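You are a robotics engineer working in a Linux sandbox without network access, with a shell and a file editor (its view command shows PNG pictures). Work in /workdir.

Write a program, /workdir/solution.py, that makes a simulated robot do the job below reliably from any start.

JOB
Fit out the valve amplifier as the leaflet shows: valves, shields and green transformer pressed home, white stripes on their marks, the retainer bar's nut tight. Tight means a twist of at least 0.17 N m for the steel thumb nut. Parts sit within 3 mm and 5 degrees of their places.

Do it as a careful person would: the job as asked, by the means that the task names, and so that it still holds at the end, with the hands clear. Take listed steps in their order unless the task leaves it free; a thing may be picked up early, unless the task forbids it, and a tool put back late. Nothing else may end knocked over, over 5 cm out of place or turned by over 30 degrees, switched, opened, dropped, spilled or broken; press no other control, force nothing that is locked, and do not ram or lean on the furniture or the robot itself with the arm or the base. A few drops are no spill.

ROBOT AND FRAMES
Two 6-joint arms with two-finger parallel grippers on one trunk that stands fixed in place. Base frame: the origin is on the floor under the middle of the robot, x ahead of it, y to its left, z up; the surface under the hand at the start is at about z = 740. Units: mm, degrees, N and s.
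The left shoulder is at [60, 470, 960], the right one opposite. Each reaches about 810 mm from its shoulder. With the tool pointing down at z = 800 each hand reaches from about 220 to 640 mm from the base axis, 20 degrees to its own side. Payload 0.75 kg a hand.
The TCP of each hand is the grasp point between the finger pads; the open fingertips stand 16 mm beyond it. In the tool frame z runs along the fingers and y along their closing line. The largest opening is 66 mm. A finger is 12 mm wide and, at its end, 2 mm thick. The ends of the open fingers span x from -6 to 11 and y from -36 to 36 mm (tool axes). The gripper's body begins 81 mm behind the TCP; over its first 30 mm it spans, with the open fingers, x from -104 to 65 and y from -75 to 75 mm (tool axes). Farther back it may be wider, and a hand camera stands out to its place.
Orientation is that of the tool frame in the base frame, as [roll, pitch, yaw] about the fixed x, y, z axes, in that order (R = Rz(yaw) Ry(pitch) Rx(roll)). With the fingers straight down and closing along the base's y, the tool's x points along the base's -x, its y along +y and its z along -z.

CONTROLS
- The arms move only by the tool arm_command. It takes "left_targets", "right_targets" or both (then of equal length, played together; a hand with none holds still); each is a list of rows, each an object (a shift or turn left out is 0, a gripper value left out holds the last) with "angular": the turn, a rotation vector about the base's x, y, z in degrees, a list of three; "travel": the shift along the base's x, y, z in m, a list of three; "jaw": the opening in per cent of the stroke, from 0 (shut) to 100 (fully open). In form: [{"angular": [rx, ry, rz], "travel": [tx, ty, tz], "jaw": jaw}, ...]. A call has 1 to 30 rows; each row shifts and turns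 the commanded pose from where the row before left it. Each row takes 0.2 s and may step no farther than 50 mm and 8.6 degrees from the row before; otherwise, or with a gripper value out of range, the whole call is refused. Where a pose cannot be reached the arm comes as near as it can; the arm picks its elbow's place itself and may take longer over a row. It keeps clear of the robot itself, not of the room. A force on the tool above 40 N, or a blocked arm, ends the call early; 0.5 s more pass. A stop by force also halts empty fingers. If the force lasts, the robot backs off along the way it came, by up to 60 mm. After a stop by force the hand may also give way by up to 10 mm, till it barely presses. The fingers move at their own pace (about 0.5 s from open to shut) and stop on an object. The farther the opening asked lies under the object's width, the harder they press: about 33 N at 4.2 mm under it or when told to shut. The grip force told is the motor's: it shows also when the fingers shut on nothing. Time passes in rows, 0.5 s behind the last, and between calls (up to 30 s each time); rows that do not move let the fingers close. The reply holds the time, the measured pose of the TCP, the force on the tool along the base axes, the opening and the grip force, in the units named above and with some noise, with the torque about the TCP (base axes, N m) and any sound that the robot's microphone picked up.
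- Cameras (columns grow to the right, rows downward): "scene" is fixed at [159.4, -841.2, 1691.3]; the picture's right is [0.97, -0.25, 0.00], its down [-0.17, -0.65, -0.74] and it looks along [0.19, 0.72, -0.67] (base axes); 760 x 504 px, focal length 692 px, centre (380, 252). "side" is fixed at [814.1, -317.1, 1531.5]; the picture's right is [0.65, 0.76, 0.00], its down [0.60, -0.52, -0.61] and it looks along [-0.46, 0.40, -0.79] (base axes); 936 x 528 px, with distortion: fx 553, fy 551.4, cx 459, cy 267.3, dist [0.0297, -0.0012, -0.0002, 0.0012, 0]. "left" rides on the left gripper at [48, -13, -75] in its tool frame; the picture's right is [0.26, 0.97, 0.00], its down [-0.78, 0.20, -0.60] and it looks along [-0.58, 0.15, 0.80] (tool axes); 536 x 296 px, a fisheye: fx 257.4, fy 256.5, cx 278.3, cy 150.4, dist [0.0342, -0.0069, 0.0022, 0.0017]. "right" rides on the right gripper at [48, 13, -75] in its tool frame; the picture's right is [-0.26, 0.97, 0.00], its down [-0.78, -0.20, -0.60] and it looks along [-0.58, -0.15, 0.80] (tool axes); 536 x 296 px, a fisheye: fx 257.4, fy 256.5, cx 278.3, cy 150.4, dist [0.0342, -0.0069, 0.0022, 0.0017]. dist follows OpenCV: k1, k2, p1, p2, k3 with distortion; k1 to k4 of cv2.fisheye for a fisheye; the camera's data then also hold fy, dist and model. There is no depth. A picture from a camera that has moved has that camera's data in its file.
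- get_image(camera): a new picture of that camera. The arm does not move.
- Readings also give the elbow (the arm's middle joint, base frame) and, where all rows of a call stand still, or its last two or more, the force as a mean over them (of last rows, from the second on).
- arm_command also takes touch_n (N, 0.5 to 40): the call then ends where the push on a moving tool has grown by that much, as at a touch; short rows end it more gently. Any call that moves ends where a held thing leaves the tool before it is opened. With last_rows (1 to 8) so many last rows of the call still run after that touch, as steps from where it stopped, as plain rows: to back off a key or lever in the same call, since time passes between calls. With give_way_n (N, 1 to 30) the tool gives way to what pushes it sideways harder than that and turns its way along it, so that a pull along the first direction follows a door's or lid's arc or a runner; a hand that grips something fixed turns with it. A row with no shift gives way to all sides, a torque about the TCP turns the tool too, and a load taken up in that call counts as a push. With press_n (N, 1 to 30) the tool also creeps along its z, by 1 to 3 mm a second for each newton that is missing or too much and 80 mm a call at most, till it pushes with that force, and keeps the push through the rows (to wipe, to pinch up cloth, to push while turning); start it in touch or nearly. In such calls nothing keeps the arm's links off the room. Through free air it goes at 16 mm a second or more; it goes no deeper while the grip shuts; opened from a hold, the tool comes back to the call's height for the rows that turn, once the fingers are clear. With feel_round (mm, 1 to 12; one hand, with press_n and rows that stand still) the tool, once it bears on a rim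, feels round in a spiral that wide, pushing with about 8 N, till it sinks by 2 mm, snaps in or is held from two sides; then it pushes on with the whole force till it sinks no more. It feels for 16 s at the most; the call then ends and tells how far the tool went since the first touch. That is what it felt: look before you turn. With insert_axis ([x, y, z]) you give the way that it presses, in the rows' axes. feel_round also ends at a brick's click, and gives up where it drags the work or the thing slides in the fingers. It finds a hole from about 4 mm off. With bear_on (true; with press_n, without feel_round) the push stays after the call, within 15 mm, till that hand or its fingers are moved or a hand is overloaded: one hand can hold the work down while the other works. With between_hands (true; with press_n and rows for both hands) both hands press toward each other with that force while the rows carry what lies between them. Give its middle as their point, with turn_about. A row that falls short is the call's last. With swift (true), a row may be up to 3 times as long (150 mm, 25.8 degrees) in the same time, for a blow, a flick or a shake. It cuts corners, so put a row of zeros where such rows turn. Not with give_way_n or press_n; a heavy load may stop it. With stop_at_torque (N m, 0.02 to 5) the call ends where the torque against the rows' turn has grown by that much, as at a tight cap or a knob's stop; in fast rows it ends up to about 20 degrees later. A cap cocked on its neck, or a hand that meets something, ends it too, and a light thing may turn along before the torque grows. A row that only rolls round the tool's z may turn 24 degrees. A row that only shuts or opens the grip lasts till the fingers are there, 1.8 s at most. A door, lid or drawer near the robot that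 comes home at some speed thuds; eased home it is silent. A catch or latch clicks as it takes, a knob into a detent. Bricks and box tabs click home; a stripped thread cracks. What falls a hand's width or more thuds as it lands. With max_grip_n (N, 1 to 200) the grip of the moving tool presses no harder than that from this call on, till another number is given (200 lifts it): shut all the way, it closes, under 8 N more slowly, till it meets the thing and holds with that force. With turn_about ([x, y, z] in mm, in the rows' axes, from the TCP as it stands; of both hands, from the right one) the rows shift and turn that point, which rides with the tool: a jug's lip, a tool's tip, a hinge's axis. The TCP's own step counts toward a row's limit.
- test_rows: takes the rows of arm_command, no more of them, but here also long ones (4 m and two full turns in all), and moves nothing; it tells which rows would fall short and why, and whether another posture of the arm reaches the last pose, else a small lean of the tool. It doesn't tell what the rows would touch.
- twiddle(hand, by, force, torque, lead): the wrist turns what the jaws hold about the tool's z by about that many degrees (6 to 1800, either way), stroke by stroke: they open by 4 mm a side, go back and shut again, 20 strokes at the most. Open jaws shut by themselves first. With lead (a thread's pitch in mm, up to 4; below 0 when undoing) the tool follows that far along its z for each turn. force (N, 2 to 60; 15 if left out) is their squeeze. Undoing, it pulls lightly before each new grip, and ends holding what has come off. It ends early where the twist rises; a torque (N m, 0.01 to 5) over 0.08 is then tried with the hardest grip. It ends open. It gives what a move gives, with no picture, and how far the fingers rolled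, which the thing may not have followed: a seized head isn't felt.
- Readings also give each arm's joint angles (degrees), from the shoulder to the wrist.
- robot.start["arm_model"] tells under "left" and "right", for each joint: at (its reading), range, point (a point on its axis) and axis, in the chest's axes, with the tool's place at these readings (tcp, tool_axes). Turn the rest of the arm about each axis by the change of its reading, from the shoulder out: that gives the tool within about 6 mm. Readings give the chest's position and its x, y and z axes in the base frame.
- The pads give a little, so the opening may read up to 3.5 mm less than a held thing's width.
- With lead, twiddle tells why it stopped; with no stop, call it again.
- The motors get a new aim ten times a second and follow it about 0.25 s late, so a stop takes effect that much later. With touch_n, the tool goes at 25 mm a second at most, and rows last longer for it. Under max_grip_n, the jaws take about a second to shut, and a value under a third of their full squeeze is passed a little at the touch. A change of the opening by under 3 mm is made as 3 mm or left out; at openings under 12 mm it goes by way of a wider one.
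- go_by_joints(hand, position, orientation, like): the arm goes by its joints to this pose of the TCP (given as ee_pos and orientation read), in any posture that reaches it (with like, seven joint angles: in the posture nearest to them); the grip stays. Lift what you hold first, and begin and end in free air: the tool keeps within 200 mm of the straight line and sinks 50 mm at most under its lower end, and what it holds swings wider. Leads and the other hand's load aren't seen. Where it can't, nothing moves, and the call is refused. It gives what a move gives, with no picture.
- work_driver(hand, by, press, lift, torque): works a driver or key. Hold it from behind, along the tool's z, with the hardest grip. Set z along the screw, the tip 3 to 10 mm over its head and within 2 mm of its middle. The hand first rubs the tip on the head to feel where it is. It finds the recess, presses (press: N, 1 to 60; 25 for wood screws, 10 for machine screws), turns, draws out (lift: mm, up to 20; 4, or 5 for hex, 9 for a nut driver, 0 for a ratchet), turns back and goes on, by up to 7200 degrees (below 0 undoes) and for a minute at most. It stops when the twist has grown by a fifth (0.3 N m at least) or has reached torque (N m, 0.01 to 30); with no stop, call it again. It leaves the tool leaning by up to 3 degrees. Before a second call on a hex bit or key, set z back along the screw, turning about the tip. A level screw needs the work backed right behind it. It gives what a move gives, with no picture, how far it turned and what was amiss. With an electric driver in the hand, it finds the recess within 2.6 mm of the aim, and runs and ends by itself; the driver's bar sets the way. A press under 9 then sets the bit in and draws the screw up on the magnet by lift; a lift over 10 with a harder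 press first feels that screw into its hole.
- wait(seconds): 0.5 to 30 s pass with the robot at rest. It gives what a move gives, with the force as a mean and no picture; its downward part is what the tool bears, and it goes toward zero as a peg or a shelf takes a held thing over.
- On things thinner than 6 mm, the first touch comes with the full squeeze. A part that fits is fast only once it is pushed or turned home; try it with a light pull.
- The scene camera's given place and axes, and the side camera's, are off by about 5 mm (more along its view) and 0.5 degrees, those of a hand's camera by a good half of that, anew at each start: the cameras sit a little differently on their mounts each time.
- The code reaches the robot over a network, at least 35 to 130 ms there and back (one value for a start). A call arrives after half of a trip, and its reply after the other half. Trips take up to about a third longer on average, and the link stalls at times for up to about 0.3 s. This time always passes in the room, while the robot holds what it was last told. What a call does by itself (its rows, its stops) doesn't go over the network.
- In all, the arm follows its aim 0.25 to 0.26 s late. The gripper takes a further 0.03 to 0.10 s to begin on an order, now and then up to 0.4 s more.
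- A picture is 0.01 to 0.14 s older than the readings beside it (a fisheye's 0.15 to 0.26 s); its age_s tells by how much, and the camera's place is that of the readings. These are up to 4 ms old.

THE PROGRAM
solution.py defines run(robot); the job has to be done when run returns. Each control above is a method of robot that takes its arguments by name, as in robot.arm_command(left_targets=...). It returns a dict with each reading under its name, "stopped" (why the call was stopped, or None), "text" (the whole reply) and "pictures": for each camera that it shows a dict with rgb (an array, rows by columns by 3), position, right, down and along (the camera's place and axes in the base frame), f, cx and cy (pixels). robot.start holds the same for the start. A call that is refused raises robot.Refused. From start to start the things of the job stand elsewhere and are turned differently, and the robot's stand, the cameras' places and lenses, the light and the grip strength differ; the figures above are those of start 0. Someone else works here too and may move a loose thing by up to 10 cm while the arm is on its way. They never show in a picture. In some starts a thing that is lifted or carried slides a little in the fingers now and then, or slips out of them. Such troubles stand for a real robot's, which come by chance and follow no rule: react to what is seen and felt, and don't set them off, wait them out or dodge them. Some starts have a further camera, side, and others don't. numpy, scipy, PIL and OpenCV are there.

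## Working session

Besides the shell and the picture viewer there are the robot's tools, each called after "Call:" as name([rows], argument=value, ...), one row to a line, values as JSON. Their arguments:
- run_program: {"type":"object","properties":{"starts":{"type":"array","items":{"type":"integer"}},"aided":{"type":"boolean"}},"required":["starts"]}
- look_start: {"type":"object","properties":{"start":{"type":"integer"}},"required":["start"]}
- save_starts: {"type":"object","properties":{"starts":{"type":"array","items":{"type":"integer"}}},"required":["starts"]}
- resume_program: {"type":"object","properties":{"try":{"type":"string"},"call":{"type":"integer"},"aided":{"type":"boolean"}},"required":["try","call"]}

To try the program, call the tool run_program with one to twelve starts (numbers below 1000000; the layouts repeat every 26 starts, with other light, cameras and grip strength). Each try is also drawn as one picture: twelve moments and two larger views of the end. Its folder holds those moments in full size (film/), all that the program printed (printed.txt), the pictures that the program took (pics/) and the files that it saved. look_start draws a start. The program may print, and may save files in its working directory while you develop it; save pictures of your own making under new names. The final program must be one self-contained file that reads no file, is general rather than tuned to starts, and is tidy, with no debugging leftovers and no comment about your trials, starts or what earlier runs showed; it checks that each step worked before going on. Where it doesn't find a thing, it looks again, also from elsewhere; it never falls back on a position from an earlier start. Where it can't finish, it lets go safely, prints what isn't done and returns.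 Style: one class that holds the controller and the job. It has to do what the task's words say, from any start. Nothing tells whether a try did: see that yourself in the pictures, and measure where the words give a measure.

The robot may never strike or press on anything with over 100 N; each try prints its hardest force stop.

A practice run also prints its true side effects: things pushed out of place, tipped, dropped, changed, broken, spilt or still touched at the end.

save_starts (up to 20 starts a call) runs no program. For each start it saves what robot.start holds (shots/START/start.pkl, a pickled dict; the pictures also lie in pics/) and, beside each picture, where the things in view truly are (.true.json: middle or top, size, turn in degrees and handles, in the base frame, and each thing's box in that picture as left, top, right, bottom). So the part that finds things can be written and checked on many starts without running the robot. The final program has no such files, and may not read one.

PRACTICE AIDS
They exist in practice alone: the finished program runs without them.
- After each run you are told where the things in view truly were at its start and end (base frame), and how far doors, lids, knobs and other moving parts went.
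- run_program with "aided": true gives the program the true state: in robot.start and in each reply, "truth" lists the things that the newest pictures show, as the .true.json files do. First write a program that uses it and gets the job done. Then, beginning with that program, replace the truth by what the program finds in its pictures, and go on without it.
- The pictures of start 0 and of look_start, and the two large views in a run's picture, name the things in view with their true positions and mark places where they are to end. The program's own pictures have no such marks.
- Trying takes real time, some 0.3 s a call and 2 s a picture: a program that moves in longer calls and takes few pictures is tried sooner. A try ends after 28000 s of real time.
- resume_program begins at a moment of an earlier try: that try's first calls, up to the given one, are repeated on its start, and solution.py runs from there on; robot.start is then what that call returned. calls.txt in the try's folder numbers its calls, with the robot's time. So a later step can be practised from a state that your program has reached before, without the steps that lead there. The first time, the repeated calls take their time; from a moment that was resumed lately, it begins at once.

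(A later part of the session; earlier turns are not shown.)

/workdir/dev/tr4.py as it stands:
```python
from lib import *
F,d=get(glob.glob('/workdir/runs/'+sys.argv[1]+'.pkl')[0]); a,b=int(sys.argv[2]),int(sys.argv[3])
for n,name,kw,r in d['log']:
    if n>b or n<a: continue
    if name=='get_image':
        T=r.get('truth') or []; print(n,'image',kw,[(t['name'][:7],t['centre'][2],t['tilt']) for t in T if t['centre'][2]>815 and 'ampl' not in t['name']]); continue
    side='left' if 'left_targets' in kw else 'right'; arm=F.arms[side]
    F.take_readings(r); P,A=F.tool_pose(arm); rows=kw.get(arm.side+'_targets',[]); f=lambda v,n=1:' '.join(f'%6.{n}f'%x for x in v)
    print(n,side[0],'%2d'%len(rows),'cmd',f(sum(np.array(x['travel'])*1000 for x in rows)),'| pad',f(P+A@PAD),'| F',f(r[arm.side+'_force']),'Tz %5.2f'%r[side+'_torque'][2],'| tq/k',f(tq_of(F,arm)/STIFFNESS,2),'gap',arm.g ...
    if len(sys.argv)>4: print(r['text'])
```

Call:
run_program(starts=[42,43,45,46], aided=true)

```text
start 42: the program ran to its end; ended at 1199 s after 780 calls; force stops 1, the hardest at 40 N; side effects: none; picture: runs/048_start42/film.png
truly, at the start (base frame, mm): valve amplifier middle [558.0, 61.0, 822.0], turned -176.0 degrees; retainer bar middle [335.0, -151.0, 756.0], turned -91.0 degrees; large valve middle [679.0, -112.0, 787.0], turned -72.0 degrees; large valve middle [585.0, -235.0, 798.0], turned -39.0 degrees; small valve middle [382.0, -96.0, 768.0], turned -56.0 degrees; small valve middle [304.0, -79.0, 768.0], turned -124.0 degrees; small valve middle [682.0, -213.0, 768.0], turned 58.0 degrees; green transformer middle [321.0, 102.0, 770.0], turned 35.0 degrees; valve shield middle [400.0, 147.0, 773.0], turned -53.0 degrees; valve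 shield middle [324.0, 27.0, 773.0], turned -68.0 degrees; valve shield middle [318.0, 216.0, 773.0], turned -62.0 degrees; steel thumb nut middle [375.0, 28.0, 747.0], turned 131.0 degrees; short cream block middle [380.0, 213.0, 752.0], turned -90.0 degrees; orange block middle [460.0, 213.0, 765.0], turned -94.0 degrees; short cream block middle [380.0, 287.0, 752.0], turned -97.0 degrees; teal block middle [460.0, 287.0, 777.0], turned -98.0 degrees
truly, at the end (base frame, mm): valve amplifier middle [558.0, 61.0, 822.0], turned -176.0 degrees; retainer bar middle [335.0, -151.0, 756.0], turned -91.0 degrees; large valve middle [487.0, 16.0, 840.0], turned -176.0 degrees; large valve middle [561.0, 21.0, 840.0], turned -177.0 degrees; small valve middle [581.0, 105.0, 824.0], turned -62.0 degrees; small valve middle [529.0, 101.0, 824.0], turned -109.0 degrees; small valve middle [633.0, 109.0, 824.0], turned 140.0 degrees; green transformer middle [475.0, 97.0, 823.0], turned -176.0 degrees; valve shield middle [390.0, -41.0, 773.0], turned -65.0 degrees; valve shield middle [329.0, -15.0, 773.0], turned 5.0 degrees; valve shield middle [318.0, 216.0, 773.0], turned -62.0 degrees; steel thumb nut middle [375.0, 28.0, 747.0], turned 131.0 degrees; teal block middle [460.0, 287.0, 777.0], turned -98.0 degrees; short cream block middle [380.0, 287.0, 752.0], turned -97.0 degrees; tall brown block middle [540.0, 287.0, 790.0], turned -97.0 degrees; dowelled board middle [530.0, 430.0, 755.0], turned -90.0 degrees
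90/0.90 change [0.1,-0.2,-0.3,0.2,-0.] gap 27.3
  #726 touch_down(3) [0.1,-0.3,13.5]
  #729 advance(47) state vaam:822/-176 lava:840/-176 lava:840/-177 smva:824 smva:824 smva:824 grtr:823/-176
dump m18 call 729 t 1123.6
  #729 next_move(0) ==== shield (-78.0, -41.0): shield at [321.,28.,738.] left merit 7.9 lean 35 head -97 h 58 aside None t 1124
  #732 confirm(0) v0 score 1.21 moved [-1.3,-1.2,1.7] z 740.0 tilt [-0.,0.4]
  #737 confirm(0) v1 score 1.32 moved [0.1,2.6,1.6] z 741.7 tilt [0.,0.5]
  #742 inspect(1) v2 share 0.98/0.98 change [0.2,-0.2,1.2,0.4,0.] gap 27.3
  #744 inspect(1) v3 share 0.97/0.97 change [0.1,-0.3,0.5,0.4,0.] gap 27.3
  #744 sight_again(0) fit 0.97 share 0.90 n 18 off [0.,-0.7,0.4] [0.1,0.6,0.2] | true-est (tool x,y,z) [3.9,0.,-0.2] tilt 0 est [1.1,-0.4]
  #746 inspect(1) v4 share 0.85/0.85 change [0.1,-0.2,1.,0.4,0.] gap 27.3
  #746 sight_again(0) fit 0.85 share 0.95 n 20 off [0.2,-0.5,0.2] [0.1,0.6,0.2] | true-est (tool x,y,z) [3.4,0.8,-1.2] tilt 1 est [0.5,-0.1]
  #751 aim_over(4) [0.2,-0.7,6.]
  #753 touch_down(2) [-0.4,-0.5,-1.3]
  #757 settle(1) MISS [-0.7,-0.,0.1]
   HEARD 758 ['heard: pop']
   SUSPECTS [('small', (-78.0, -41.0))]
  #762 touch_down(5) [0.2,0.,-1.4]
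  #763 touch_down(1) [0.6,-0.2,0.4]
  advance raised: a small valve popped out under its shield
shield: a small valve popped out under its shield
  #765 inspect(1) v5 share 0.91/0.90 change [0.1,-0.8,1.2,0.6,0.1] gap 27.3
Traceback (most recent call last):
  File "solution.py", line 2407, in run
    F.work()
    ~~~~~~^^
  File "solution.py", line 2098, in work
    self.advance(*step)
    ~~~~~~~~~~~~^^^^^^^
  File "solution.py", line 2303, in g
    n = getattr(self.robot, 'n', 0); st = before(self, *a, **k) if before else None
                                          ~~~~~~^^^^^^^^^^^^^^^
  File "solution.py", line 2359, in pre
    if sum(F.failures.values()) > Log.cap: raise RuntimeError('cap')
                                           ^^^^^^^^^^^^^^^^^^^^^^^^^
RuntimeError: cap
dump m19 call 765 t 1175.8
  #767 inspect(1) v6 share 0.84/0.88 change [0.1,-0.4,1.3,0.5,0.1] gap 27.3
  #769 inspect(1) v7 share 0.71/0.80 change [0.1,-0.5,0.7,0.7,0.1] gap 27.3
  #773 touch_down(3) [0.3,-1.9,14.3]
END {('small', (-78.0, -41.0)): 3, ('small', (26.0, -41.0)): 1, ('shield', (-78.0, -41.0)): 3} left [('small', (-78.0, -41.0)), ('shield', (-78.0, -41.0)), ('shield', (-26.0, -41.0)), ('shield', (26.0, -41.0)), ('bar', (37.0, 41.0)), ('nut', (37.0, 41.0))] real 1636 cpu 150

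start 43: the program ran to its end; ended at 1307 s after 745 calls; force stops 0; side effects: none; picture: runs/048_start43/film.png
truly, at the start (base frame, mm): valve amplifier middle [473.0, 109.0, 822.0], turned -174.0 degrees; retainer bar middle [307.0, -128.0, 756.0], turned -90.0 degrees; large valve middle [458.0, -164.0, 798.0], turned -121.0 degrees; large valve middle [441.0, -33.0, 787.0], turned 54.0 degrees; small valve middle [582.0, -27.0, 768.0], turned 15.0 degrees; small valve middle [530.0, -227.0, 752.0], turned 7.0 degrees; small valve middle [276.0, -202.0, 768.0], turned 148.0 degrees; green transformer middle [257.0, -64.0, 770.0], turned -90.0 degrees; valve shield middle [298.0, 24.0, 773.0], turned 148.0 degrees; valve shield middle [287.0, 90.0, 773.0], turned 113.0 degrees; valve shield middle [314.0, 158.0, 773.0], turned 152.0 degrees; steel thumb nut middle [305.0, -35.0, 747.0], turned -117.0 degrees; wooden rest middle [307.0, -128.0, 746.0], turned 0.0 degrees; valve rack middle [456.0, -134.0, 751.0], turned -86.0 degrees; orange block middle [410.0, 263.0, 765.0], turned -94.0 degrees; short cream block middle [330.0, 263.0, 752.0], turned -90.0 degrees
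truly, at the end (base frame, mm): valve amplifier middle [471.0, 110.0, 822.0], turned -175.0 degrees; retainer bar middle [439.0, 66.0, 888.0], turned 5.0 degrees; large valve middle [401.0, 63.0, 840.0], turned -174.0 degrees; large valve middle [475.0, 70.0, 840.0], turned -173.0 degrees; small valve middle [493.0, 154.0, 824.0], turned 33.0 degrees; small valve middle [545.0, 159.0, 824.0], turned -54.0 degrees; small valve middle [441.0, 149.0, 824.0], turned -132.0 degrees; green transformer middle [387.0, 144.0, 823.0], turned -174.0 degrees; valve shield middle [493.0, 154.0, 823.0], turned -72.0 degrees; valve shield middle [545.0, 159.0, 823.0], turned -121.0 degrees; valve shield middle [441.0, 149.0, 823.0], turned 160.0 degrees; steel thumb nut middle [438.0, 67.0, 899.0], turned -57.0 degrees; teal block middle [410.0, 337.0, 777.0], turned -98.0 degrees; tall brown block middle [490.0, 337.0, 790.0], turned -97.0 degrees; short cream block middle [330.0, 337.0, 752.0], turned -97.0 degrees; open mixer middle [475.0, -540.0, 770.0], turned -90.0 degrees
.1,-0.2]
  #572 aim_over(1) [0.5,0.1,2.9]
  #574 touch_down(2) [-1.2,1.,-2.9]
  #577 touch_down(3) [0.5,-0.2,1.7]
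  #578 swivel(1) -144.0 turn 118.2 off [-0.6,-0.8,-0.5] Tz 0.10
  #589 settle(2) MISS [-0.5,-0.1,2.]
  #590 regrip(12) 150 gap 22.9
  #591 swivel(1) -150.0 turn -32.2 off [-2.,-0.3,-0.4] Tz 0.11
  #602 regrip(11) 150 gap 24.2
  #603 swivel(1) -150.0 turn 178.0 off [0.2,0.1,-0.9] Tz 0.10
  #613 regrip(10) 146 gap 24.4
  #614 swivel(1) -150.0 turn 28.3 off [-0.,-0.,-0.6] Tz 0.07
  #622 regrip(8) 146 gap 24.0
  #623 swivel(1) -150.0 turn -121.7 off [-0.1,-0.2,-0.8] Tz 0.08
  #631 settle(1) MISS [-1.3,0.4,-0.4]
  #632 regrip(9) 146 gap 24.0
  #633 swivel(1) -150.0 turn 87.9 off [-2.,0.3,-0.5] Tz 0.11
  #644 regrip(11) 146 gap 24.2
  #645 swivel(1) -150.0 turn -62.1 off [1.2,0.5,-0.5] Tz -0.01
  #653 settle(1) MISS [-0.7,1.5,-0.7]
  #656 regrip(11) 146 gap 24.0
  #657 swivel(1) -150.0 turn 147.9 off [-1.9,-0.3,-0.4] Tz 0.11
  #664 regrip(7) 146 gap 24.2
  #665 swivel(1) -150.0 turn -1.6 off [0.7,0.2,-0.3] Tz 0.08
  #675 regrip(10) 146 gap 24.4
  #676 swivel(1) -150.0 turn -151.4 off [-0.3,-0.2,-0.5] Tz 0.09
  #685 regrip(9) 146 gap 24.2
  #686 swivel(1) -150.0 turn 58.6 off [-0.3,-0.2,-0.5] Tz 0.14
  #694 regrip(8) 146 gap 24.0
  #695 swivel(1) -150.0 turn -91.4 off [0.2,0.,-0.7] Tz 0.09
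  #705 regrip(10) 146 gap 24.0
  #706 swivel(1) -150.0 turn 118.4 off [-0.3,-0.1,-1.] Tz 0.07
  #715 regrip(9) 146 gap 24.0
  #716 swivel(1) -150.0 turn -30.9 off [1.5,-0.4,-0.9] Tz 0.06
  #725 regrip(9) 146 gap 24.0
  swivel raised: the left arm was stopped: stopped in row 27 (left hand): the torque grew by the amount asked; the commanded pose is now the measured one
  #726 stroke(1) STOP stopped in row 27 (left hand): the torque grew by the amount asked; the commanded pose is now the measured one turned -148 -150.0 turn -179.0 off [0.5,-0.7,-0.9] Tz -0.02
  #736 regrip(10) 146 gap 23.8
  swivel raised: the left arm was stopped: stopped in row 4 (left hand): the torque grew by the amount asked; the commanded pose is now the measured one
  #737 stroke(1) STOP stopped in row 4 (left hand): the torque grew by the amount asked; the commanded pose is now the measured one turned -12 -150.0 turn 168.6 off [-0.5,-0.1,-0.2] Tz -0.30
  #740 advance(185) state vaam:822/-175 reba:888/5 lava:840/-174 lava:840/-173 smva:824 smva:824 smva:824 grtr:823/-174 vash:823 vash:823 vash:823 stnu:899
dump m14 call 740 t 1299.5
END {('shield', (-26.0, -41.0)): 1} left [] real 1744 cpu 105

start 45: the program ran to its end; ended at 1404 s after 827 calls; force stops 0; side effects: none; picture: runs/048_start45/film.png
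truly, at the start (base frame, mm): valve amplifier middle [440.0, -34.0, 822.0], turned -90.0 degrees; retainer bar middle [291.0, -217.0, 756.0], turned -75.0 degrees; large valve middle [460.0, -248.0, 798.0], turned -125.0 degrees; large valve middle [565.0, -123.0, 787.0], turned 136.0 degrees; small valve middle [319.0, -15.0, 768.0], turned -151.0 degrees; small valve middle [421.0, -309.0, 768.0], turned 96.0 degrees; small valve middle [329.0, -108.0, 768.0], turned 166.0 degrees; green transformer middle [615.0, -231.0, 770.0], turned 151.0 degrees; valve shield middle [584.0, 0.0, 773.0], turned 125.0 degrees; valve shield middle [302.0, 45.0, 773.0], turned 136.0 degrees; valve shield middle [296.0, 102.0, 773.0], turned 89.0 degrees; steel thumb nut middle [275.0, -90.0, 747.0], turned 52.0 degrees; valve rack middle [460.0, -218.0, 751.0], turned -90.0 degrees; wooden rest middle [291.0, -217.0, 746.0], turned 15.0 degrees; mixer faceplate middle [465.0, -425.0, 751.0], turned -88.0 degrees; short cream block middle [330.0, 163.0, 752.0], turned -90.0 degrees
truly, at the end (base frame, mm): valve amplifier middle [440.0, -34.0, 822.0], turned -90.0 degrees; retainer bar middle [479.0, -71.0, 888.0], turned -90.0 degrees; large valve middle [480.0, -108.0, 840.0], turned -91.0 degrees; large valve middle [480.0, -34.0, 840.0], turned -90.0 degrees; small valve middle [398.0, 44.0, 824.0], turned 98.0 degrees; small valve middle [398.0, -60.0, 824.0], turned 7.0 degrees; small valve middle [398.0, -8.0, 824.0], turned -70.0 degrees; green transformer middle [398.0, -114.0, 823.0], turned -90.0 degrees; valve shield middle [398.0, -8.0, 823.0], turned -141.0 degrees; valve shield middle [398.0, -60.0, 823.0], turned 140.0 degrees; valve shield middle [398.0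, 44.0, 823.0], turned 87.0 degrees; steel thumb nut middle [480.0, -71.0, 899.0], turned -30.0 degrees; teal block middle [410.0, 523.0, 777.0], turned -89.0 degrees; mixer faceplate middle [465.0, -425.0, 751.0], turned -88.0 degrees; dowelled board middle [480.0, 380.0, 755.0], turned -90.0 degrees; teal block middle [410.0, 237.0, 777.0], turned -98.0 degrees
42 swivel(1) -88.0 turn -49.5 off [-1.2,1.8,-0.5] Tz 0.12
  #650 regrip(8) 144 gap 24.4
  #651 swivel(1) -144.0 turn 166.6 off [0.6,-0.,-0.9] Tz 0.16
  #660 regrip(9) 140 gap 23.9
  #661 swivel(1) -140.0 turn 27.0 off [0.,-0.,-0.8] Tz 0.14
  #670 regrip(9) 140 gap 22.9
  #671 swivel(1) -140.0 turn -113.1 off [-0.2,-0.2,-0.8] Tz 0.11
  #678 regrip(7) 140 gap 22.9
  #679 swivel(1) -140.0 turn 107.3 off [-0.3,-0.1,-0.9] Tz 0.18
  #692 regrip(13) 140 gap 23.4
  #693 swivel(1) -140.0 turn -32.6 off [0.4,-0.1,-0.9] Tz 0.12
  #702 settle(1) MISS [1.1,-1.2,0.1]
  #704 regrip(11) 140 gap 23.4
  #705 swivel(1) -140.0 turn -172.3 off [-0.2,0.2,-0.7] Tz 0.13
  #713 settle(1) MISS [-1.5,-0.4,-1.6]
  #715 regrip(10) 140 gap 23.4
  #716 swivel(1) -144.0 turn 44.1 off [-0.5,0.1,-1.] Tz 0.16
  #726 regrip(10) 144 gap 23.9
  #727 swivel(1) -144.0 turn -99.4 off [-1.2,0.3,-0.7] Tz 0.17
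  #736 regrip(9) 144 gap 23.9
  #737 swivel(1) -144.0 turn 116.4 off [-0.2,-0.4,-0.9] Tz 0.12
  #746 regrip(9) 144 gap 23.9
  #747 swivel(1) -144.0 turn -27.7 off [0.3,-0.7,-0.9] Tz 0.15
  #760 regrip(13) 144 gap 24.4
  #761 swivel(1) -144.0 turn -171.5 off [0.3,-0.4,-0.9] Tz 0.10
  #770 regrip(9) 144 gap 24.4
  #771 swivel(1) -144.0 turn 44.9 off [-0.4,0.3,-0.8] Tz 0.13
  #783 settle(3) MISS [1.,1.3,-1.6]
  #786 regrip(15) 144 gap 23.4
  #787 swivel(1) -144.0 turn -99.0 off [0.2,-0.6,-1.] Tz 0.18
  #797 regrip(10) 144 gap 23.4
  #798 swivel(1) -144.0 turn 117.1 off [-1.,0.5,-1.] Tz 0.12
  #807 regrip(9) 144 gap 23.9
  swivel raised: the right arm was stopped: stopped in row 25 (right hand): the torque grew by the amount asked; the commanded pose is now the measured one
  #808 stroke(1) STOP stopped in row 25 (right hand): the torque grew by the amount asked; the commanded pose is now the measured one turned -136 -144.0 turn -19.3 off [1.3,-0.8,-1.2] Tz -0.41
  #818 regrip(10) 136 gap 22.9
  swivel raised: the right arm was stopped: stopped in row 3 (right hand): the torque grew by the amount asked; the commanded pose is now the measured one
  #819 stroke(1) STOP stopped in row 3 (right hand): the torque grew by the amount asked; the commanded pose is now the measured one turned -12 -144.0 turn -30.8 off [-0.2,-0.5,-0.] Tz -0.36
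  #822 advance(208) state vaam:822/-90 reba:888/-90 lava:840/-91 lava:840/-90 smva:824 smva:824 smva:824 grtr:823/-90 vash:823 vash:823 vash:823 stnu:899
dump m16 call 822 t 1395.2
END {('large', (0.0, 41.0)): 1, ('shield', (-26.0, -41.0)): 1} left [] real 1798 cpu 94

start 46: the program ran to its end; ended at 1580 s after 937 calls; force stops 0; side effects: none; picture: runs/048_start46/film.png
truly, at the start (base frame, mm): valve amplifier middle [450.0, 81.0, 822.0], turned -94.0 degrees; retainer bar middle [301.0, -131.0, 756.0], turned -70.0 degrees; large valve middle [595.0, -19.0, 787.0], turned 80.0 degrees; large valve middle [541.0, -162.0, 798.0], turned -42.0 degrees; small valve middle [609.0, -123.0, 768.0], turned 7.0 degrees; small valve middle [309.0, 203.0, 768.0], turned -17.0 degrees; small valve middle [614.0, -188.0, 768.0], turned -179.0 degrees; green transformer middle [391.0, -157.0, 781.0], turned -67.0 degrees; valve shield middle [581.0, 160.0, 773.0], turned 138.0 degrees; valve shield middle [302.0, 106.0, 773.0], turned -89.0 degrees; valve shield middle [269.0, 155.0, 773.0], turned -100.0 degrees; steel thumb nut middle [320.0, 15.0, 747.0], turned -46.0 degrees; wooden rest middle [301.0, -131.0, 746.0], turned 20.0 degrees; short cream block middle [330.0, 263.0, 752.0], turned -90.0 degrees; orange block middle [410.0, 263.0, 765.0], turned -94.0 degrees; valve rack middle [467.0, -130.0, 751.0], turned -92.0 degrees
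truly, at the end (base frame, mm): valve amplifier middle [450.0, 81.0, 822.0], turned -94.0 degrees; retainer bar middle [488.0, 41.0, 888.0], turned -95.0 degrees; large valve middle [485.0, 5.0, 840.0], turned -94.0 degrees; large valve middle [490.0, 79.0, 840.0], turned -96.0 degrees; small valve middle [414.0, 162.0, 824.0], turned -117.0 degrees; small valve middle [407.0, 58.0, 824.0], turned 69.0 degrees; small valve middle [410.0, 110.0, 824.0], turned -147.0 degrees; green transformer middle [403.0, 4.0, 823.0], turned -92.0 degrees; valve shield middle [407.0, 58.0, 823.0], turned -162.0 degrees; valve shield middle [410.0, 110.0, 823.0], turned -118.0 degrees; valve shield middle [414.0, 162.0, 823.0], turned -70.0 degrees; steel thumb nut middle [488.0, 42.0, 899.0], turned -88.0 degrees; teal block middle [410.0, 337.0, 777.0], turned -98.0 degrees; tall brown block middle [490.0, 337.0, 790.0], turned -97.0 degrees; short cream block middle [330.0, 337.0, 752.0], turned -97.0 degrees; dowelled board middle [480.0, 480.0, 755.0], turned -90.0 degrees
0.1] Tz 0.17
  #782 regrip(7) 104 gap 24.1
  #783 swivel(1) -104.0 turn 26.3 off [-0.1,-0.3,0.1] Tz 0.16
  #791 regrip(8) 104 gap 24.1
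  #792 swivel(1) -104.0 turn -77.6 off [0.3,-0.2,0.] Tz 0.15
  #801 regrip(9) 108 gap 22.8
  #802 swivel(1) -108.0 turn 174.4 off [-0.1,0.2,0.3] Tz 0.16
  #810 regrip(8) 108 gap 24.5
  #811 swivel(1) -108.0 turn 66.2 off [-0.1,-0.3,0.1] Tz 0.15
  #819 regrip(8) 108 gap 23.5
  #820 swivel(1) -108.0 turn -41.4 off [-0.1,0.7,-0.2] Tz 0.17
  #830 regrip(10) 104 gap 24.1
  #831 swivel(1) -104.0 turn -145.3 off [0.2,0.1,0.3] Tz 0.14
  #840 regrip(9) 104 gap 24.1
  #841 swivel(1) -104.0 turn 110.3 off [0.,-0.3,0.1] Tz 0.15
  #850 regrip(9) 108 gap 22.8
  #851 swivel(1) -108.0 turn 2.3 off [0.,-0.,0.1] Tz 0.16
  #859 regrip(8) 108 gap 24.5
  #860 swivel(1) -108.0 turn -105.7 off [0.1,-0.5,-0.1] Tz 0.13
  #869 regrip(9) 108 gap 23.8
  #870 swivel(1) -108.0 turn 146.6 off [-0.1,0.7,0.1] Tz 0.15
  #878 settle(2) MISS [0.2,-1.5,0.]
  #882 settle(4) MISS [0.4,0.4,2.]
  #883 regrip(13) 104 gap 24.1
  #884 swivel(1) -104.0 turn 42.3 off [0.3,-0.3,-0.3] Tz 0.15
  #892 settle(2) MISS [-1.3,0.2,-2.1]
  #893 regrip(9) 104 gap 24.5
  #894 swivel(1) -104.0 turn -61.1 off [-0.4,-0.4,-0.] Tz 0.15
  #905 regrip(11) 104 gap 22.8
  #906 swivel(1) -104.0 turn -165.3 off [0.3,-0.3,0.] Tz 0.16
  #916 settle(2) MISS [-0.6,-1.3,-0.3]
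  #917 regrip(11) 104 gap 24.1
  #918 swivel(1) -104.0 turn 90.7 off [-0.,-0.2,0.] Tz 0.17
  #926 settle(1) MISS [-0.3,0.2,-1.8]
  #927 regrip(9) 104 gap 24.5
  swivel raised: the left arm was stopped: stopped in row 10 (left hand): the torque grew by the amount asked; the commanded pose is now the measured one
  #928 stroke(1) STOP stopped in row 10 (left hand): the torque grew by the amount asked; the commanded pose is now the measured one turned -48 -104.0 turn 42.4 off [-2.,1.7,-0.3] Tz -0.19
  swivel raised: the left arm was stopped: stopped in row 3 (left hand): the torque grew by the amount asked; the commanded pose is now the measured one
  #929 stroke(1) STOP stopped in row 3 (left hand): the torque grew by the amount asked; the commanded pose is now the measured one turned -2 -52.0 turn 40.4 off [-0.7,0.8,-0.1] Tz -0.25
  #932 advance(249) state vaam:822/-94 reba:888/-95 lava:840/-94 lava:840/-96 smva:824 smva:824 smva:824 grtr:823/-92 vash:823 vash:823 vash:823 stnu:899
dump m20 call 932 t 1572.1
END {('small', (26.0, -41.0)): 2, ('large', (74.0, 41.0)): 1, ('shield', (-78.0, -41.0)): 1} left [] real 2025 cpu 115
```

```bash
cd /workdir; grep -v "^dump\|settle\|regrip\|swivel\|inspect\|confirm" runs/048_start42/printed.txt | cut -c1-200 | sed -n 1,175p
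```

```text
  #67 read_stripe(0) doubt 45.0 dir -22.3 true (-55.0, 0)
  #67 read_stripe(0) doubt 45.0 dir -26.6 true (-129.0, 0)
  #67 read_stripe(0) doubt 4.9 dir -161.2 true (-162.0, 0)
  #67 take_stock(0) bar[333.,-149.,751.]1.07 green[317.,103.,740.]1.29 large[583.,-232.,752.]1.00 large[677.,-109.,740.]0.73 shield[320.,28.,739.]1.30 shield[395.,149.,740.]1.20 shield[313.,218.,740.]
  #67 lookout(0) large right score 0.95
  #70 read_stripe(0) doubt 45.0 dir 46.4 true (-129.0, 0)
  #70 lookout(0) large right score 0.98
  #74 read_stripe(0) doubt 45.0 dir -116.6 true (-129.0, 0)
  #74 lookout(0) large right score 1.09
  #77 read_stripe(0) doubt 1.3 dir -129.2 true (-129.0, 0)
  #77 lookout(0) large right score 1.04
  #79 read_stripe(0) doubt 0.9 dir -161.9 true (-162.0, 0)
  #79 next_move(0) ==== large (0.0, 41.0): large at [676.,-109.,740.] right merit 3.8 lean 45 head 26 h 44 aside [385.,89.,740.] t 144
  #91 read_stripe(0) doubt 0.9 dir -161.6 true (-162.0, 0)
  #104 touch_down(5) [0.4,-0.2,11.7]
  #107 advance(40) state vaam:822/-176
  #107 lookout(0) large right score 1.02
  #109 read_stripe(0) doubt 1.6 dir -90.2 true (-91.0, 0)
  #109 next_move(0) ==== large (0.0, 41.0): large at [582.,-232.,752.] right merit 3.9 lean 15 head -2 h 59 aside [455.,-81.,740.] t 193
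  #118 read_stripe(0) doubt 1.3 dir -129.2 true (-129.0, 0)
  #129 touch_down(4) [1.5,1.1,11.4]
  #132 advance(25) state vaam:822/-176
  #132 lookout(0) large right score 1.05
  #134 read_stripe(0) doubt 1.6 dir -156.7 true (-157.0, 0)
  #134 next_move(0) ==== large (0.0, 41.0): large at [457.,-79.,740.] right merit 2.2 lean 65 head -239 h 59 aside None t 234
  #143 read_stripe(0) doubt 1.6 dir -156.7 true (-157.0, 0)
  #149 sight_again(0) fit 0.60 share 0.93 n 112 off [-0.6,-0.7,0.6] [0.2,-0.2,0.1] | true-est (tool x,y,z) [-1.3,-0.4,0.2] tilt 37 est [-33.9,-5.2]
  #151 sight_again(0) fit 0.52 share 0.90 n 112 off [-0.6,-0.7,0.5] [0.3,-0.2,0.2] | true-est (tool x,y,z) [0.1,-0.,-0.5] tilt 1 est [0.4,-0.3]
  #155 aim_over(3) [0.7,1.1,3.2]
  #161 touch_down(6) [0.6,-1.,-1.7]
  #164 touch_down(3) [-0.5,-0.3,2.4]
  #165 read_stripe(0) doubt 1.9 dir 95.2 true (94.0, 1)
  #167 touch_down(2) [0.1,0.2,2.1]
   HEARD 171 ['heard: snap']
  #171 press(4) True [-1.1,0.4,-1.5] turn 0.2 from 0.4
  #174 lookout(0) large left score 0.98
  #178 sight_again(0) fit 0.37 share 0.76 n 191 off [0.5,-1.,0.1] [-0.5,-0.2,0.]
  #178 read_stripe(0) doubt 1.7 dir 93.5 true (93.0, 0)
  #178 stripe_miss(4) -1.0 fit 0.65 true -1.0
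  #178 advance(46) state vaam:822/-176 lava:840/-177
  #178 next_move(0) ==== small (-78.0, -41.0): small at [681.,-210.,740.] right merit 9.6 lean 35 head 45 h 27 aside [445.,-81.,740.] t 308
  #201 touch_down(4) [0.9,0.2,12.3]
  #204 advance(26) state vaam:822/-176 lava:840/-177
  #204 next_move(0) ==== small (-78.0, -41.0): small at [446.,-81.,740.] left merit 9.5 lean 35 head -68 h 43 aside None t 350
  #220 sight_again(0) fit 0.70 share 0.82 n 75 off [-0.8,0.5,0.1] [0.,0.3,0.1] | true-est (tool x,y,z) [-2.3,0.4,1.1] tilt 1 est [-0.1,-0.5]
  #222 sight_again(0) fit 0.73 share 0.78 n 115 off [-0.7,0.4,0.4] [0.1,0.4,0.2] | true-est (tool x,y,z) [-2.1,0.4,1.4] tilt 0 est [-0.1,-0.1]
  #227 aim_over(4) [1.1,-0.7,5.3]
  #231 touch_down(4) [-0.2,-0.9,2.7]
  #235 seek(4) True [-1.2,1.5,-5.4]
  #237 touch_down(2) [0.3,-0.3,0.7]
  #239 touch_down(2) [0.5,-0.3,2.]
  #247 press(8) False [-3.9,1.8,-5.1] turn -97.7 from -97.5
  advance raised: the small valve did not snap in
small valve: the small valve did not snap in
   STOPPED 248 stopped in row 2 (left hand): the force on the tool passed its limit at 40 N (the readings
small valve: the left arm was stopped: stopped in row 2 (left hand): the force on the tool passed its limit at 40 N (the readings are from after the stop); the commanded pose is now the measured one
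  #252 sight_again(0) fit 0.63 share 0.81 n 74 off [-0.8,0.6,0.3] [-0.2,0.1,0.] | true-est (tool x,y,z) [1.,0.9,5.1] tilt 12 est [-0.8,0.6]
  #254 sight_again(0) fit 0.58 share 0.77 n 111 off [-0.6,0.3,0.3] [-0.1,0.4,0.1] | true-est (tool x,y,z) [1.1,0.6,5.6] tilt 14 est [0.3,-0.3]
  #262 aim_over(7) [1.8,-0.2,6.]
  #264 touch_down(2) [-2.8,1.,-1.2]
  #266 touch_down(2) [1.9,-1.5,2.]
  #268 touch_down(2) [2.6,0.2,2.2]
  #275 press(7) False [-10.2,7.4,-22.5] turn -98.0 from -97.6
  advance raised: the small valve did not snap in
small valve: the small valve did not snap in
  #287 touch_down(7) [0.2,2.1,-4.3]
  #290 advance(13) state vaam:822/-176 lava:840/-177
  #290 next_move(0) ==== small (-26.0, -41.0): small at [379.,-94.,741.] left merit 9.8 lean 25 head -41 h 35 aside None t 470
  #305 sight_again(0) fit 0.75 share 0.93 n 152 off [0.,-0.,-0.4] [-0.5,-0.3,0.] | true-est (tool x,y,z) [-0.4,0.2,1.6] tilt 1 est [-0.8,0.]
  #307 sight_again(0) fit 0.76 share 0.89 n 255 off [-0.,-0.1,-0.5] [-0.5,-0.3,0.1] | true-est (tool x,y,z) [-0.9,0.4,1.] tilt 0 est [0.8,0.9]
  #310 aim_over(2) [0.9,-0.7,4.1]
  #313 touch_down(3) [-1.3,0.1,2.3]
  #314 seek(1) True [-0.3,0.5,-4.3]
  #315 touch_down(1) [1.1,-0.5,0.3]
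  #317 touch_down(2) [0.1,-0.2,1.9]
   HEARD 322 ['heard: snap']
  #322 press(5) True [-1.1,0.2,-1.4] turn 165.3 from 165.4
  #325 advance(35) state vaam:822/-176 lava:840/-177 smva:824
  #325 next_move(0) ==== small (26.0, -41.0): small at [445.,-79.,737.] left merit 9.9 lean 40 head -23 h 43 aside None t 518
  advance raised: a small valve is not where it was
small valve: a small valve is not where it was
  #401 look_again(72) bar[333.,-149.,752.]1.10 green[317.,103.,740.]1.31 large[385.,90.,740.]0.90 shield[320.,28.,739.]1.27 shield[395.,149.,740.]1.18 shield[313.,217.,739.]1.13 small[302.,-78.,740.]0
  #401 next_move(0) ==== small (26.0, -41.0): small at [302.,-78.,740.] left merit 10.3 lean 20 head -39 h 43 aside None t 614
  #417 sight_again(0) fit 0.74 share 0.91 n 117 off [-0.6,-0.3,-0.3] [-0.3,0.2,-0.2] | true-est (tool x,y,z) [-0.9,0.7,0.4] tilt 0 est [0.2,0.1]
  #419 sight_again(0) fit 0.81 share 0.91 n 215 off [-0.5,-0.1,-0.3] [-0.3,-0.,0.] | true-est (tool x,y,z) [-1.3,0.,0.5] tilt 0 est [0.2,0.2]
  #425 aim_over(2) [1.4,-0.9,7.6]
  #429 touch_down(4) [-2.2,0.3,3.5]
  #431 seek(2) True [-1.,0.3,-4.1]
  #434 touch_down(3) [0.3,-0.2,1.1]
  #436 touch_down(2) [0.5,-0.1,1.7]
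   HEARD 441 ['heard: snap']
  #441 press(5) True [0.,-0.3,-1.8] turn -172.1 from -172.1
  #444 advance(115) state vaam:822/-176 lava:840/-177 smva:824 smva:824
  #444 next_move(0) ==== large (74.0, 41.0): large at [385.,90.,740.] left merit 8.8 lean 30 head 75 h 59 aside None t 687
  #453 read_stripe(0) doubt 1.1 dir -90.7 true (-91.0, 0)
  #458 sight_again(0) fit 0.82 share 0.87 n 145 off [-0.3,-0.7,0.3] [-0.,0.2,0.] | true-est (tool x,y,z) [1.3,0.4,-1.] tilt 1 est [-0.4,-0.5]
  #460 sight_again(0) fit 0.68 share 0.90 n 228 off [-0.2,-0.2,-0.1] [0.2,0.2,0.1] | true-est (tool x,y,z) [1.3,-0.1,-1.1] tilt 1 est [-0.3,0.]
  #466 aim_over(5) [-0.1,-0.,1.8]
  #468 touch_down(2) [-1.1,0.3,-3.1]
  #470 touch_down(2) [0.6,-0.3,3.]
  #471 read_stripe(0) doubt 1.1 dir 176.4 true (176.0, 1)
  #485 read_stripe(0) doubt 1.5 dir 95.0 true (94.0, 0)
  #487 touch_down(2) [-0.4,0.8,1.5]
   HEARD 491 ['heard: snap']
  #491 press(4) True [-1.1,1.2,-2.] turn 0.2 from 0.4
  #494 lookout(0) large left score 1.03
  #496 sight_again(0) fit 0.78 share 0.69 n 151 off [-0.4,-0.3,-0.] [-0.2,-0.,0.2]
  #496 read_stripe(0) doubt 0.9 dir 94.4 true (94.0, 0)
  #496 stripe_miss(2) -0.3 fit 0.67 true 0.0
  #496 advance(52) state vaam:822/-176 lava:840/-176 lava:840/-177 smva:824 smva:824
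  #496 lookout(0) green left score 1.02
  #499 read_stripe(0) doubt 2.9 dir -55.5 true (-55.0, 0)
  #499 lookout(0) green left score 1.02
  #501 read_stripe(0) doubt 0.9 dir -54.7 true (-55.0, 0)
  #501 next_move(0) ==== green (80.0, -41.0): green at [315.,103.,740.] left merit 10.3 lean 15 head -167 h 42 aside None t 778
  #511 read_stripe(0) doubt 0.9 dir -54.8 true (-55.0, 0)
  #516 sight_again(0) fit 0.92 share 0.75 n 129 off [-0.4,-0.,0.5] [-0.6,-0.,-0.1] | true-est (tool x,y,z) [-0.1,0.5,1.] tilt 1 est [0.8,1.9]
  #518 sight_again(0) fit 0.81 share 0.70 n 207 off [-0.7,-0.1,0.3] [-0.4,0.2,-0.2] | true-est (tool x,y,z) [-0.1,0.2,0.8] tilt 1 est [-0.2,-0.4]
  #521 aim_over(1) [0.7,-1.4,5.9]
  #523 touch_down(2) [-0.3,0.1,0.3]
  #527 touch_down(4) [0.4,-0.3,0.5]
  #528 read_stripe(0) doubt 1.3 dir 87.7 true (87.0, 1)
  #530 read_stripe(0) doubt 1.3 dir 94.4 true (94.0, 1)
  #532 touch_down(2) [-0.2,-0.3,1.8]
   HEARD 535 ['heard: snap']
  #535 press(3) True [0.1,-0.4,-1.6] turn 0.4 from 0.1
  #538 lookout(0) green left score 1.06
  #540 sight_again(0) fit 0.77 share 0.65 n 151 off [-0.2,-1.1,-0.4] [-0.1,-0.2,0.2]
  #540 read_stripe(0) doubt 0.9 dir 94.5 true (94.0, 0)
  #540 stripe_miss(2) -0.2 fit 0.83 true 0.0
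  #540 advance(44) state vaam:822/-176 lava:840/-176 lava:840/-177 smva:824 smva:824 grtr:823/-176
  #540 next_move(0) ==== small (-78.0, -41.0): small at [453.,-98.,748.] right merit 6.5 lean 85 head -246 h 27 aside [375.,-81.,750.] t 839
  #562 touch_down(4) [-1.9,-1.4,11.1]
  #565 advance(25) state vaam:822/-176 lava:840/-176 lava:840/-177 smva:824 smva:824 grtr:823/-176
  #565 next_move(0) ==== small (-78.0, -41.0): small at [373.,-83.,750.] right merit 6.7 lean 60 head -45 h 29 aside [325.,-41.,740.] t 895
  #584 touch_down(4) [0.2,0.4,11.2]
  #587 advance(22) state vaam:822/-176 lava:840/-176 lava:840/-177 smva:824 smva:824 grtr:823/-176
  #587 next_move(0) ==== small (-78.0, -41.0): small at [325.,-41.,739.] left merit 6.8 lean 30 head 7 h 43 aside None t 935
  #604 sight_again(0) fit 0.72 share 0.98 n 54 off [-0.8,0.9,-0.8] [-0.4,-0.3,-0.5] | true-est (tool x,y,z) [-1.,0.1,-0.7] tilt 0 est [-0.2,0.2]
  #606 sight_again(0) fit 0.73 share 0.95 n 77 off [-0.3,0.7,-1.4] [-0.5,-0.4,-0.6] | true-est (tool x,y,z) [-0.6,0.9,-0.4] tilt 0 est [-0.2,0.3]
  #607 aim_over(0) [1.,-0.3,5.3]
  #610 touch_down(3) [0.5,-0.3,3.3]
  #611 seek(1) True [0.1,-0.,-3.8]
  #613 touch_down(2) [0.6,-0.6,2.7]
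  #615 touch_down(2) [0.1,-0.1,2.]
   HEARD 619 ['heard: snap']
  #619 press(4) True [-1.,0.3,-1.7] turn -67.1 from -67.3
  #622 advance(35) state vaam:822/-176 lava:840/-176 lava:840/-177 smva:824 smva:824 smva:824 grtr:823/-176
  #622 next_move(0) ==== shield (-78.0, -41.0): shield at [395.,149.,740.] left merit 7.9 lean 35 head 13 h 58 aside None t 989
  sight_again raised: the amplifier is not where it was
  advance raised: the amplifier is not where it was
shield: the amplifier is not where it was
  #678 look_again(38) bar[333.,-149.,750.]1.14 shield[320.,28.,739.]1.21 shield[608.,53.,903.]1.22 shield[313.,217.,740.]0.91 nut[371.,30.,739.]1.08
  sight_again raised: the amplifier is not where it was
  advance raised: the amplifier is not where it was
shield: the amplifier is not where it was
  #720 look_again(38) bar[334.,-149.,749.]1.11 shield[321.,28.,738.]1.22 shield[604.,57.,904.]1.22 shield[313.,217.,740.]0.91 nut[371.,30.,739.]1.00
  #726 touch_down(3) [0.1,-0.3,13.5]
  #729 advance(47) state vaam:822/-176 lava:840/-176 lava:840/-177 smva:824 smva:824 smva:824 grtr:823/-176
  #729 next_move(0) ==== shield (-78.0, -41.0): shield at [321.,28.,738.] left merit 7.9 lean 35 head -97 h 58 aside None t 1124
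  #744 sight_again(0) fit 0.97 share 0.90 n 18 off [0.,-0.7,0.4] [0.1,0.6,0.2] | true-est (tool x,y,z) [3.9,0.,-0.2] tilt 0 est [1.1,-0.4]
  #746 sight_again(0) fit 0.85 share 0.95 n 20 off [0.2,-0.5,0.2] [0.1,0.6,0.2] | true-est (tool x,y,z) [3.4,0.8,-1.2] tilt 1 est [0.5,-0.1]
  #751 aim_over(4) [0.2,-0.7,6.]
  #753 touch_down(2) [-0.4,-0.5,-1.3]
   HEARD 758 ['heard: pop']
   SUSPECTS [('small', (-78.0, -41.0))]
  #762 touch_down(5) [0.2,0.,-1.4]
  #763 touch_down(1) [0.6,-0.2,0.4]
  advance raised: a small valve popped out under its shield
shield: a small valve popped out under its shield
Traceback (most recent call last):
  File "solution.py", line 2407, in run
    F.work()
    ~~~~~~^^
  File "solution.py", line 2098, in work
```

```bash
cd /workdir/dev; export PYTHONPATH=$PYTHONPATH:.; cat vw.py; grep "^dump\|inspect" ../runs/048_start42/printed.txt | cut -c1-150 | awk '/dump m4 /,/dump m9 /'; grep "^dump" ../runs/048_start42/printed.txt | tail -6; python3 tr4.py 048_start42/m6 225 252 | cut -c1-200
```

```text
from lib import *
def pic(F,v,k=2,ov=True):
    im=cv2.resize((255*np.clip(v.rgb/240,0,1)**.75).astype(np.uint8),None,fx=k,fy=k,interpolation=cv2.INTER_CUBIC)
    if ov and getattr(v,'held',None):
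        kind,foot,frame=v.held; E=Fitter.outline(kind,(v.place-foot)@frame); draw(v,np.vstack([Fitter.project(v,foot+p[x]@frame.T) for p,_,_,x in E]),(255,0,255),im,k)
    if ov and getattr(v,'amp',None):
        E=F.amp_outline((v.place-v.amp[0])@v.amp[1]); draw(v,Fitter.project(v,v.amp[0]+np.vstack([e[0] for e in E])@v.amp[1].T),(0,255,255),im,k)
    return im
if __name__=='__main__':
    F,d=get(glob.glob('/workdir/runs/'+sys.argv[1]+'.pkl')[0]); V=d['views']; idx=[int(a) for a in sys.argv[3:]] or range(len(V))
    mont([pic(F,V[i]) for i in idx],'/tmp/m.png',int(sys.argv[2]),min(1,1.75/int(sys.argv[2])),list(idx))
dump m4 call 204 t 350.1
  #218 inspect(1) v2 share 0.76/0.76 change [0.1,-0.4,0.1,0.5,-0.] gap 19.6
  #220 inspect(1) v3 share 0.70/0.70 change [0.1,0.2,0.,-0.,-0.] gap 19.6
  #222 inspect(1) v4 share 0.73/0.73 change [0.1,0.4,-0.6,-0.1,-0.] gap 19.6
  #250 inspect(1) v5 share 0.49/0.55 change [0.1,-0.6,1.1,-0.1,-0.] gap 19.6
dump m5 call 250 t 418.3
  #252 inspect(1) v0 share 0.51/0.63 change [0.1,-0.4,0.9,0.,-0.] gap 19.6
  #254 inspect(1) v1 share 0.58/0.58 change [-0.1,-0.1,0.1,-0.2,0.1] gap 19.6
  #277 inspect(1) v2 share 0.37/0.47 change [0.1,-0.7,1.,-1.7,-0.] gap 19.6
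dump m6 call 277 t 450.7
  #279 inspect(1) v0 share 0.28/0.29 change [0.1,-0.4,1.6,-0.,0.] gap 19.6
dump m7 call 290 t 469.8
  #303 inspect(1) v2 share 0.77/0.77 change [0.,-0.2,0.1,-0.3,-0.] gap 19.6
  #305 inspect(1) v3 share 0.68/0.75 change [0.1,-0.3,-0.2,-0.7,-0.] gap 19.6
  #307 inspect(1) v4 share 0.72/0.76 change [0.1,-0.2,-0.1,0.4,-0.1] gap 19.6
dump m8 call 325 t 517.8
dump m9 call 329 t 529.4
dump m14 call 587 t 935.0
dump m15 call 622 t 989.1
dump m16 call 640 t 1014.6
dump m17 call 682 t 1065.2
dump m18 call 729 t 1123.6
dump m19 call 765 t 1175.8
251 l  6 cmd    0.2   50.0  -18.4 | pad  623.8  161.4  852.2 | F   20.9  -11.1   -4.0 Tz -0.08 | tq/k  -0.04  -1.57   0.18   0.11  -0.53   0.13 gap 19.6  
252 image {'camera': 'left'} [('large v', 840.0, 0), ('small v', 843.0, 12)]
```

```bash
cd /workdir/dev; export PYTHONPATH=$PYTHONPATH:.; python3 tr4.py 048_start42/m5 222 250 | cut -c1-170; python3 vw.py 048_start42/m5 2 3 4 5; cp /tmp/m.png /tmp/a.png;  python3 vw.py 048_start42/m19 2 2 3 4 5
```

```text
222 image {'camera': 'left'} [('large v', 840.0, 0), ('small v', 844.0, 0)]
223 l  4 cmd    5.7    1.9   -2.0 | pad  628.4  113.2  850.8 | F  -19.6   12.4    1.9 Tz  0.04 | tq/k   0.03   0.97  -0.24  -0.11   0.00  -0.13 gap 19.6  
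224 l  4 cmd   -1.1   -3.8    0.9 | pad  630.9  111.0  853.1 | F  -12.5    7.6    2.1 Tz  0.02 | tq/k  -0.04   0.87  -0.08  -0.02   0.20  -0.04 gap 19.6  
225 l  4 cmd   -0.8    0.3   -0.7 | pad  630.7  111.5  852.7 | F    1.9   -0.9    2.3 Tz -0.08 | tq/k   0.02   0.41   0.13   0.21  -0.09   0.26 gap 19.6  
226 l  4 cmd   -0.8   -0.1   -0.5 | pad  630.3  110.8  852.7 | F    5.1   -2.8    2.3 Tz -0.04 | tq/k   0.06   0.40   0.21   0.21   0.17   0.22 gap 19.6  
227 l  4 cmd   -0.6    0.4   -0.6 | pad  629.0  111.6  851.1 | F   -5.4    3.4    1.4 Tz -0.04 | tq/k  -0.02   0.60   0.04   0.24   0.48   0.24 gap 19.6  
228 l  3 cmd   -0.8    0.5   -7.4 | pad  628.5  111.6  848.0 | F   -1.1    1.1    3.5 Tz -0.05 | tq/k   0.06   0.77   0.14   0.08  -0.05   0.12 gap 19.6  
229 l  3 cmd   -0.6    0.4   -4.8 | pad  627.8  111.5  845.2 | F    1.7   -0.5    6.7 Tz -0.03 | tq/k   0.10   1.21   0.27   0.08  -0.60   0.08 gap 19.6  
230 l  3 cmd   -0.3    0.2   -2.5 | pad  628.1  111.3  845.1 | F  -17.5   11.7    4.4 Tz  0.01 | tq/k   0.13   1.56  -0.03  -0.08   0.47  -0.06 gap 19.6  
231 l  3 cmd   -0.4    0.2   -2.9 | pad  628.2  111.2  845.0 | F    2.8    0.2    9.4 Tz -0.04 | tq/k   0.36   1.76   0.39  -0.11  -0.68  -0.05 gap 19.6  
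232 l  4 cmd    2.4    4.2    1.5 | pad  628.8  111.8  845.0 | F   -2.6    1.3    6.8 Tz  0.03 | tq/k  -0.05   1.47   0.26  -0.22  -0.18  -0.21 gap 19.6  
233 l  4 cmd   -2.3   -4.4    0.0 | pad  628.4  111.9  845.1 | F  -18.6   12.9    5.3 Tz -0.02 | tq/k   0.22   1.78  -0.01  -0.02   0.41   0.03 gap 19.6  
234 l  4 cmd    4.7    3.4    0.7 | pad  630.1  111.7  843.1 | F   -5.2    2.8    5.0 Tz -0.04 | tq/k  -0.10   1.10   0.11   0.11  -0.34   0.12 gap 19.6  
235 l  4 cmd   -3.1    2.3   -0.8 | pad  627.8  113.4  840.3 | F  -14.7    7.8   -0.1 Tz  0.00 | tq/k  -0.27   0.58  -0.14  -0.07   0.80  -0.03 gap 19.2  
236 l  3 cmd    2.2   -1.3   -2.4 | pad  628.0  113.2  840.1 | F  -15.9    8.7    5.9 Tz  0.01 | tq/k  -0.24   1.59  -0.01  -0.00  -0.21  -0.02 gap 19.2  
237 l  3 cmd   -1.9    1.2   -4.8 | pad  628.1  113.1  839.9 | F  -13.5    7.0    6.5 Tz  0.02 | tq/k  -0.27   1.72   0.10   0.03   0.03  -0.00 gap 19.2  
238 l  3 cmd    2.0   -1.2    5.8 | pad  628.2  113.0  840.0 | F  -18.1   10.5    4.6 Tz  0.01 | tq/k  -0.16   1.43  -0.08  -0.02   0.01  -0.03 gap 19.2  
239 l  3 cmd   -1.3    0.8   -3.0 | pad  628.4  112.8  839.9 | F   -5.4    1.7    5.1 Tz  0.00 | tq/k  -0.32   1.20   0.16  -0.26  -0.02  -0.19 gap 19.2  
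240 l  3 cmd   -5.0    0.4  -12.8 | pad  628.3  112.7  839.4 | F    3.5   -2.5   10.3 Tz  0.00 | tq/k  -0.06   2.08   0.54   0.02  -0.14   0.01 gap 19.2  
241 l  3 cmd   -4.4    2.8  -15.0 | pad  628.2  112.8  838.9 | F    1.4   -0.3   14.3 Tz -0.01 | tq/k   0.11   3.20   0.77  -0.11   0.51  -0.05 gap 19.2  
242 l  3 cmd   -3.5    2.2  -11.1 | pad  627.5  113.1  838.5 | F    0.9   -1.8   18.7 Tz  0.05 | tq/k  -0.21   4.09   0.96  -0.16   0.33  -0.17 gap 19.2  
243 l  3 cmd   -3.6    2.3  -11.0 | pad  627.2  113.2  838.3 | F   -1.8    0.8   21.3 Tz -0.02 | tq/k  -0.07   4.83   1.08  -0.13   0.69  -0.05 gap 19.2  
244 l  3 cmd   -3.8    2.4  -10.9 | pad  626.3  113.5  837.5 | F   -7.7    4.6   23.3 Tz  0.06 | tq/k  -0.02   5.46   1.10  -0.06   0.86  -0.09 gap 19.2  
245 l  3 cmd   -3.9    2.5  -10.8 | pad  625.7  114.1  836.1 | F   -2.4   -0.5   28.0 Tz  0.02 | tq/k  -0.37   6.20   1.38  -0.01   0.47  -0.01 gap 19.6  
246 l  3 cmd   -4.1    2.6  -10.7 | pad  625.3  114.2  835.5 | F   -8.3    4.5   30.8 Tz  0.01 | tq/k  -0.13   7.10   1.46   0.06   0.91   0.07 gap 19.6  
247 l  3 cmd   -4.2    2.7  -10.6 | pad  624.9  114.5  834.9 | F    9.6   -6.2   34.6 Tz  0.03 | tq/k  -0.02   7.45   1.92  -0.14   0.77  -0.11 gap 19.6  
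248 l  7 cmd   26.0  -16.4  156.4 | pad  624.1  115.4  835.9 | F  -12.4    7.1    0.3 Tz  0.03 | tq/k  -0.11   0.19  -0.27  -0.04  -0.55  -0.09 gap 19.6  stopped in row 2
249 l  5 cmd    0.7   -0.1   52.4 | pad  623.8  115.9  862.9 | F   -1.1   -0.1   -7.4 Tz  0.01 | tq/k  -0.15  -1.41  -0.31  -0.07   0.49  -0.04 gap 19.6  
250 image {'camera': 'left'} [('large v', 840.0, 0), ('small v', 853.0, 10)]
```

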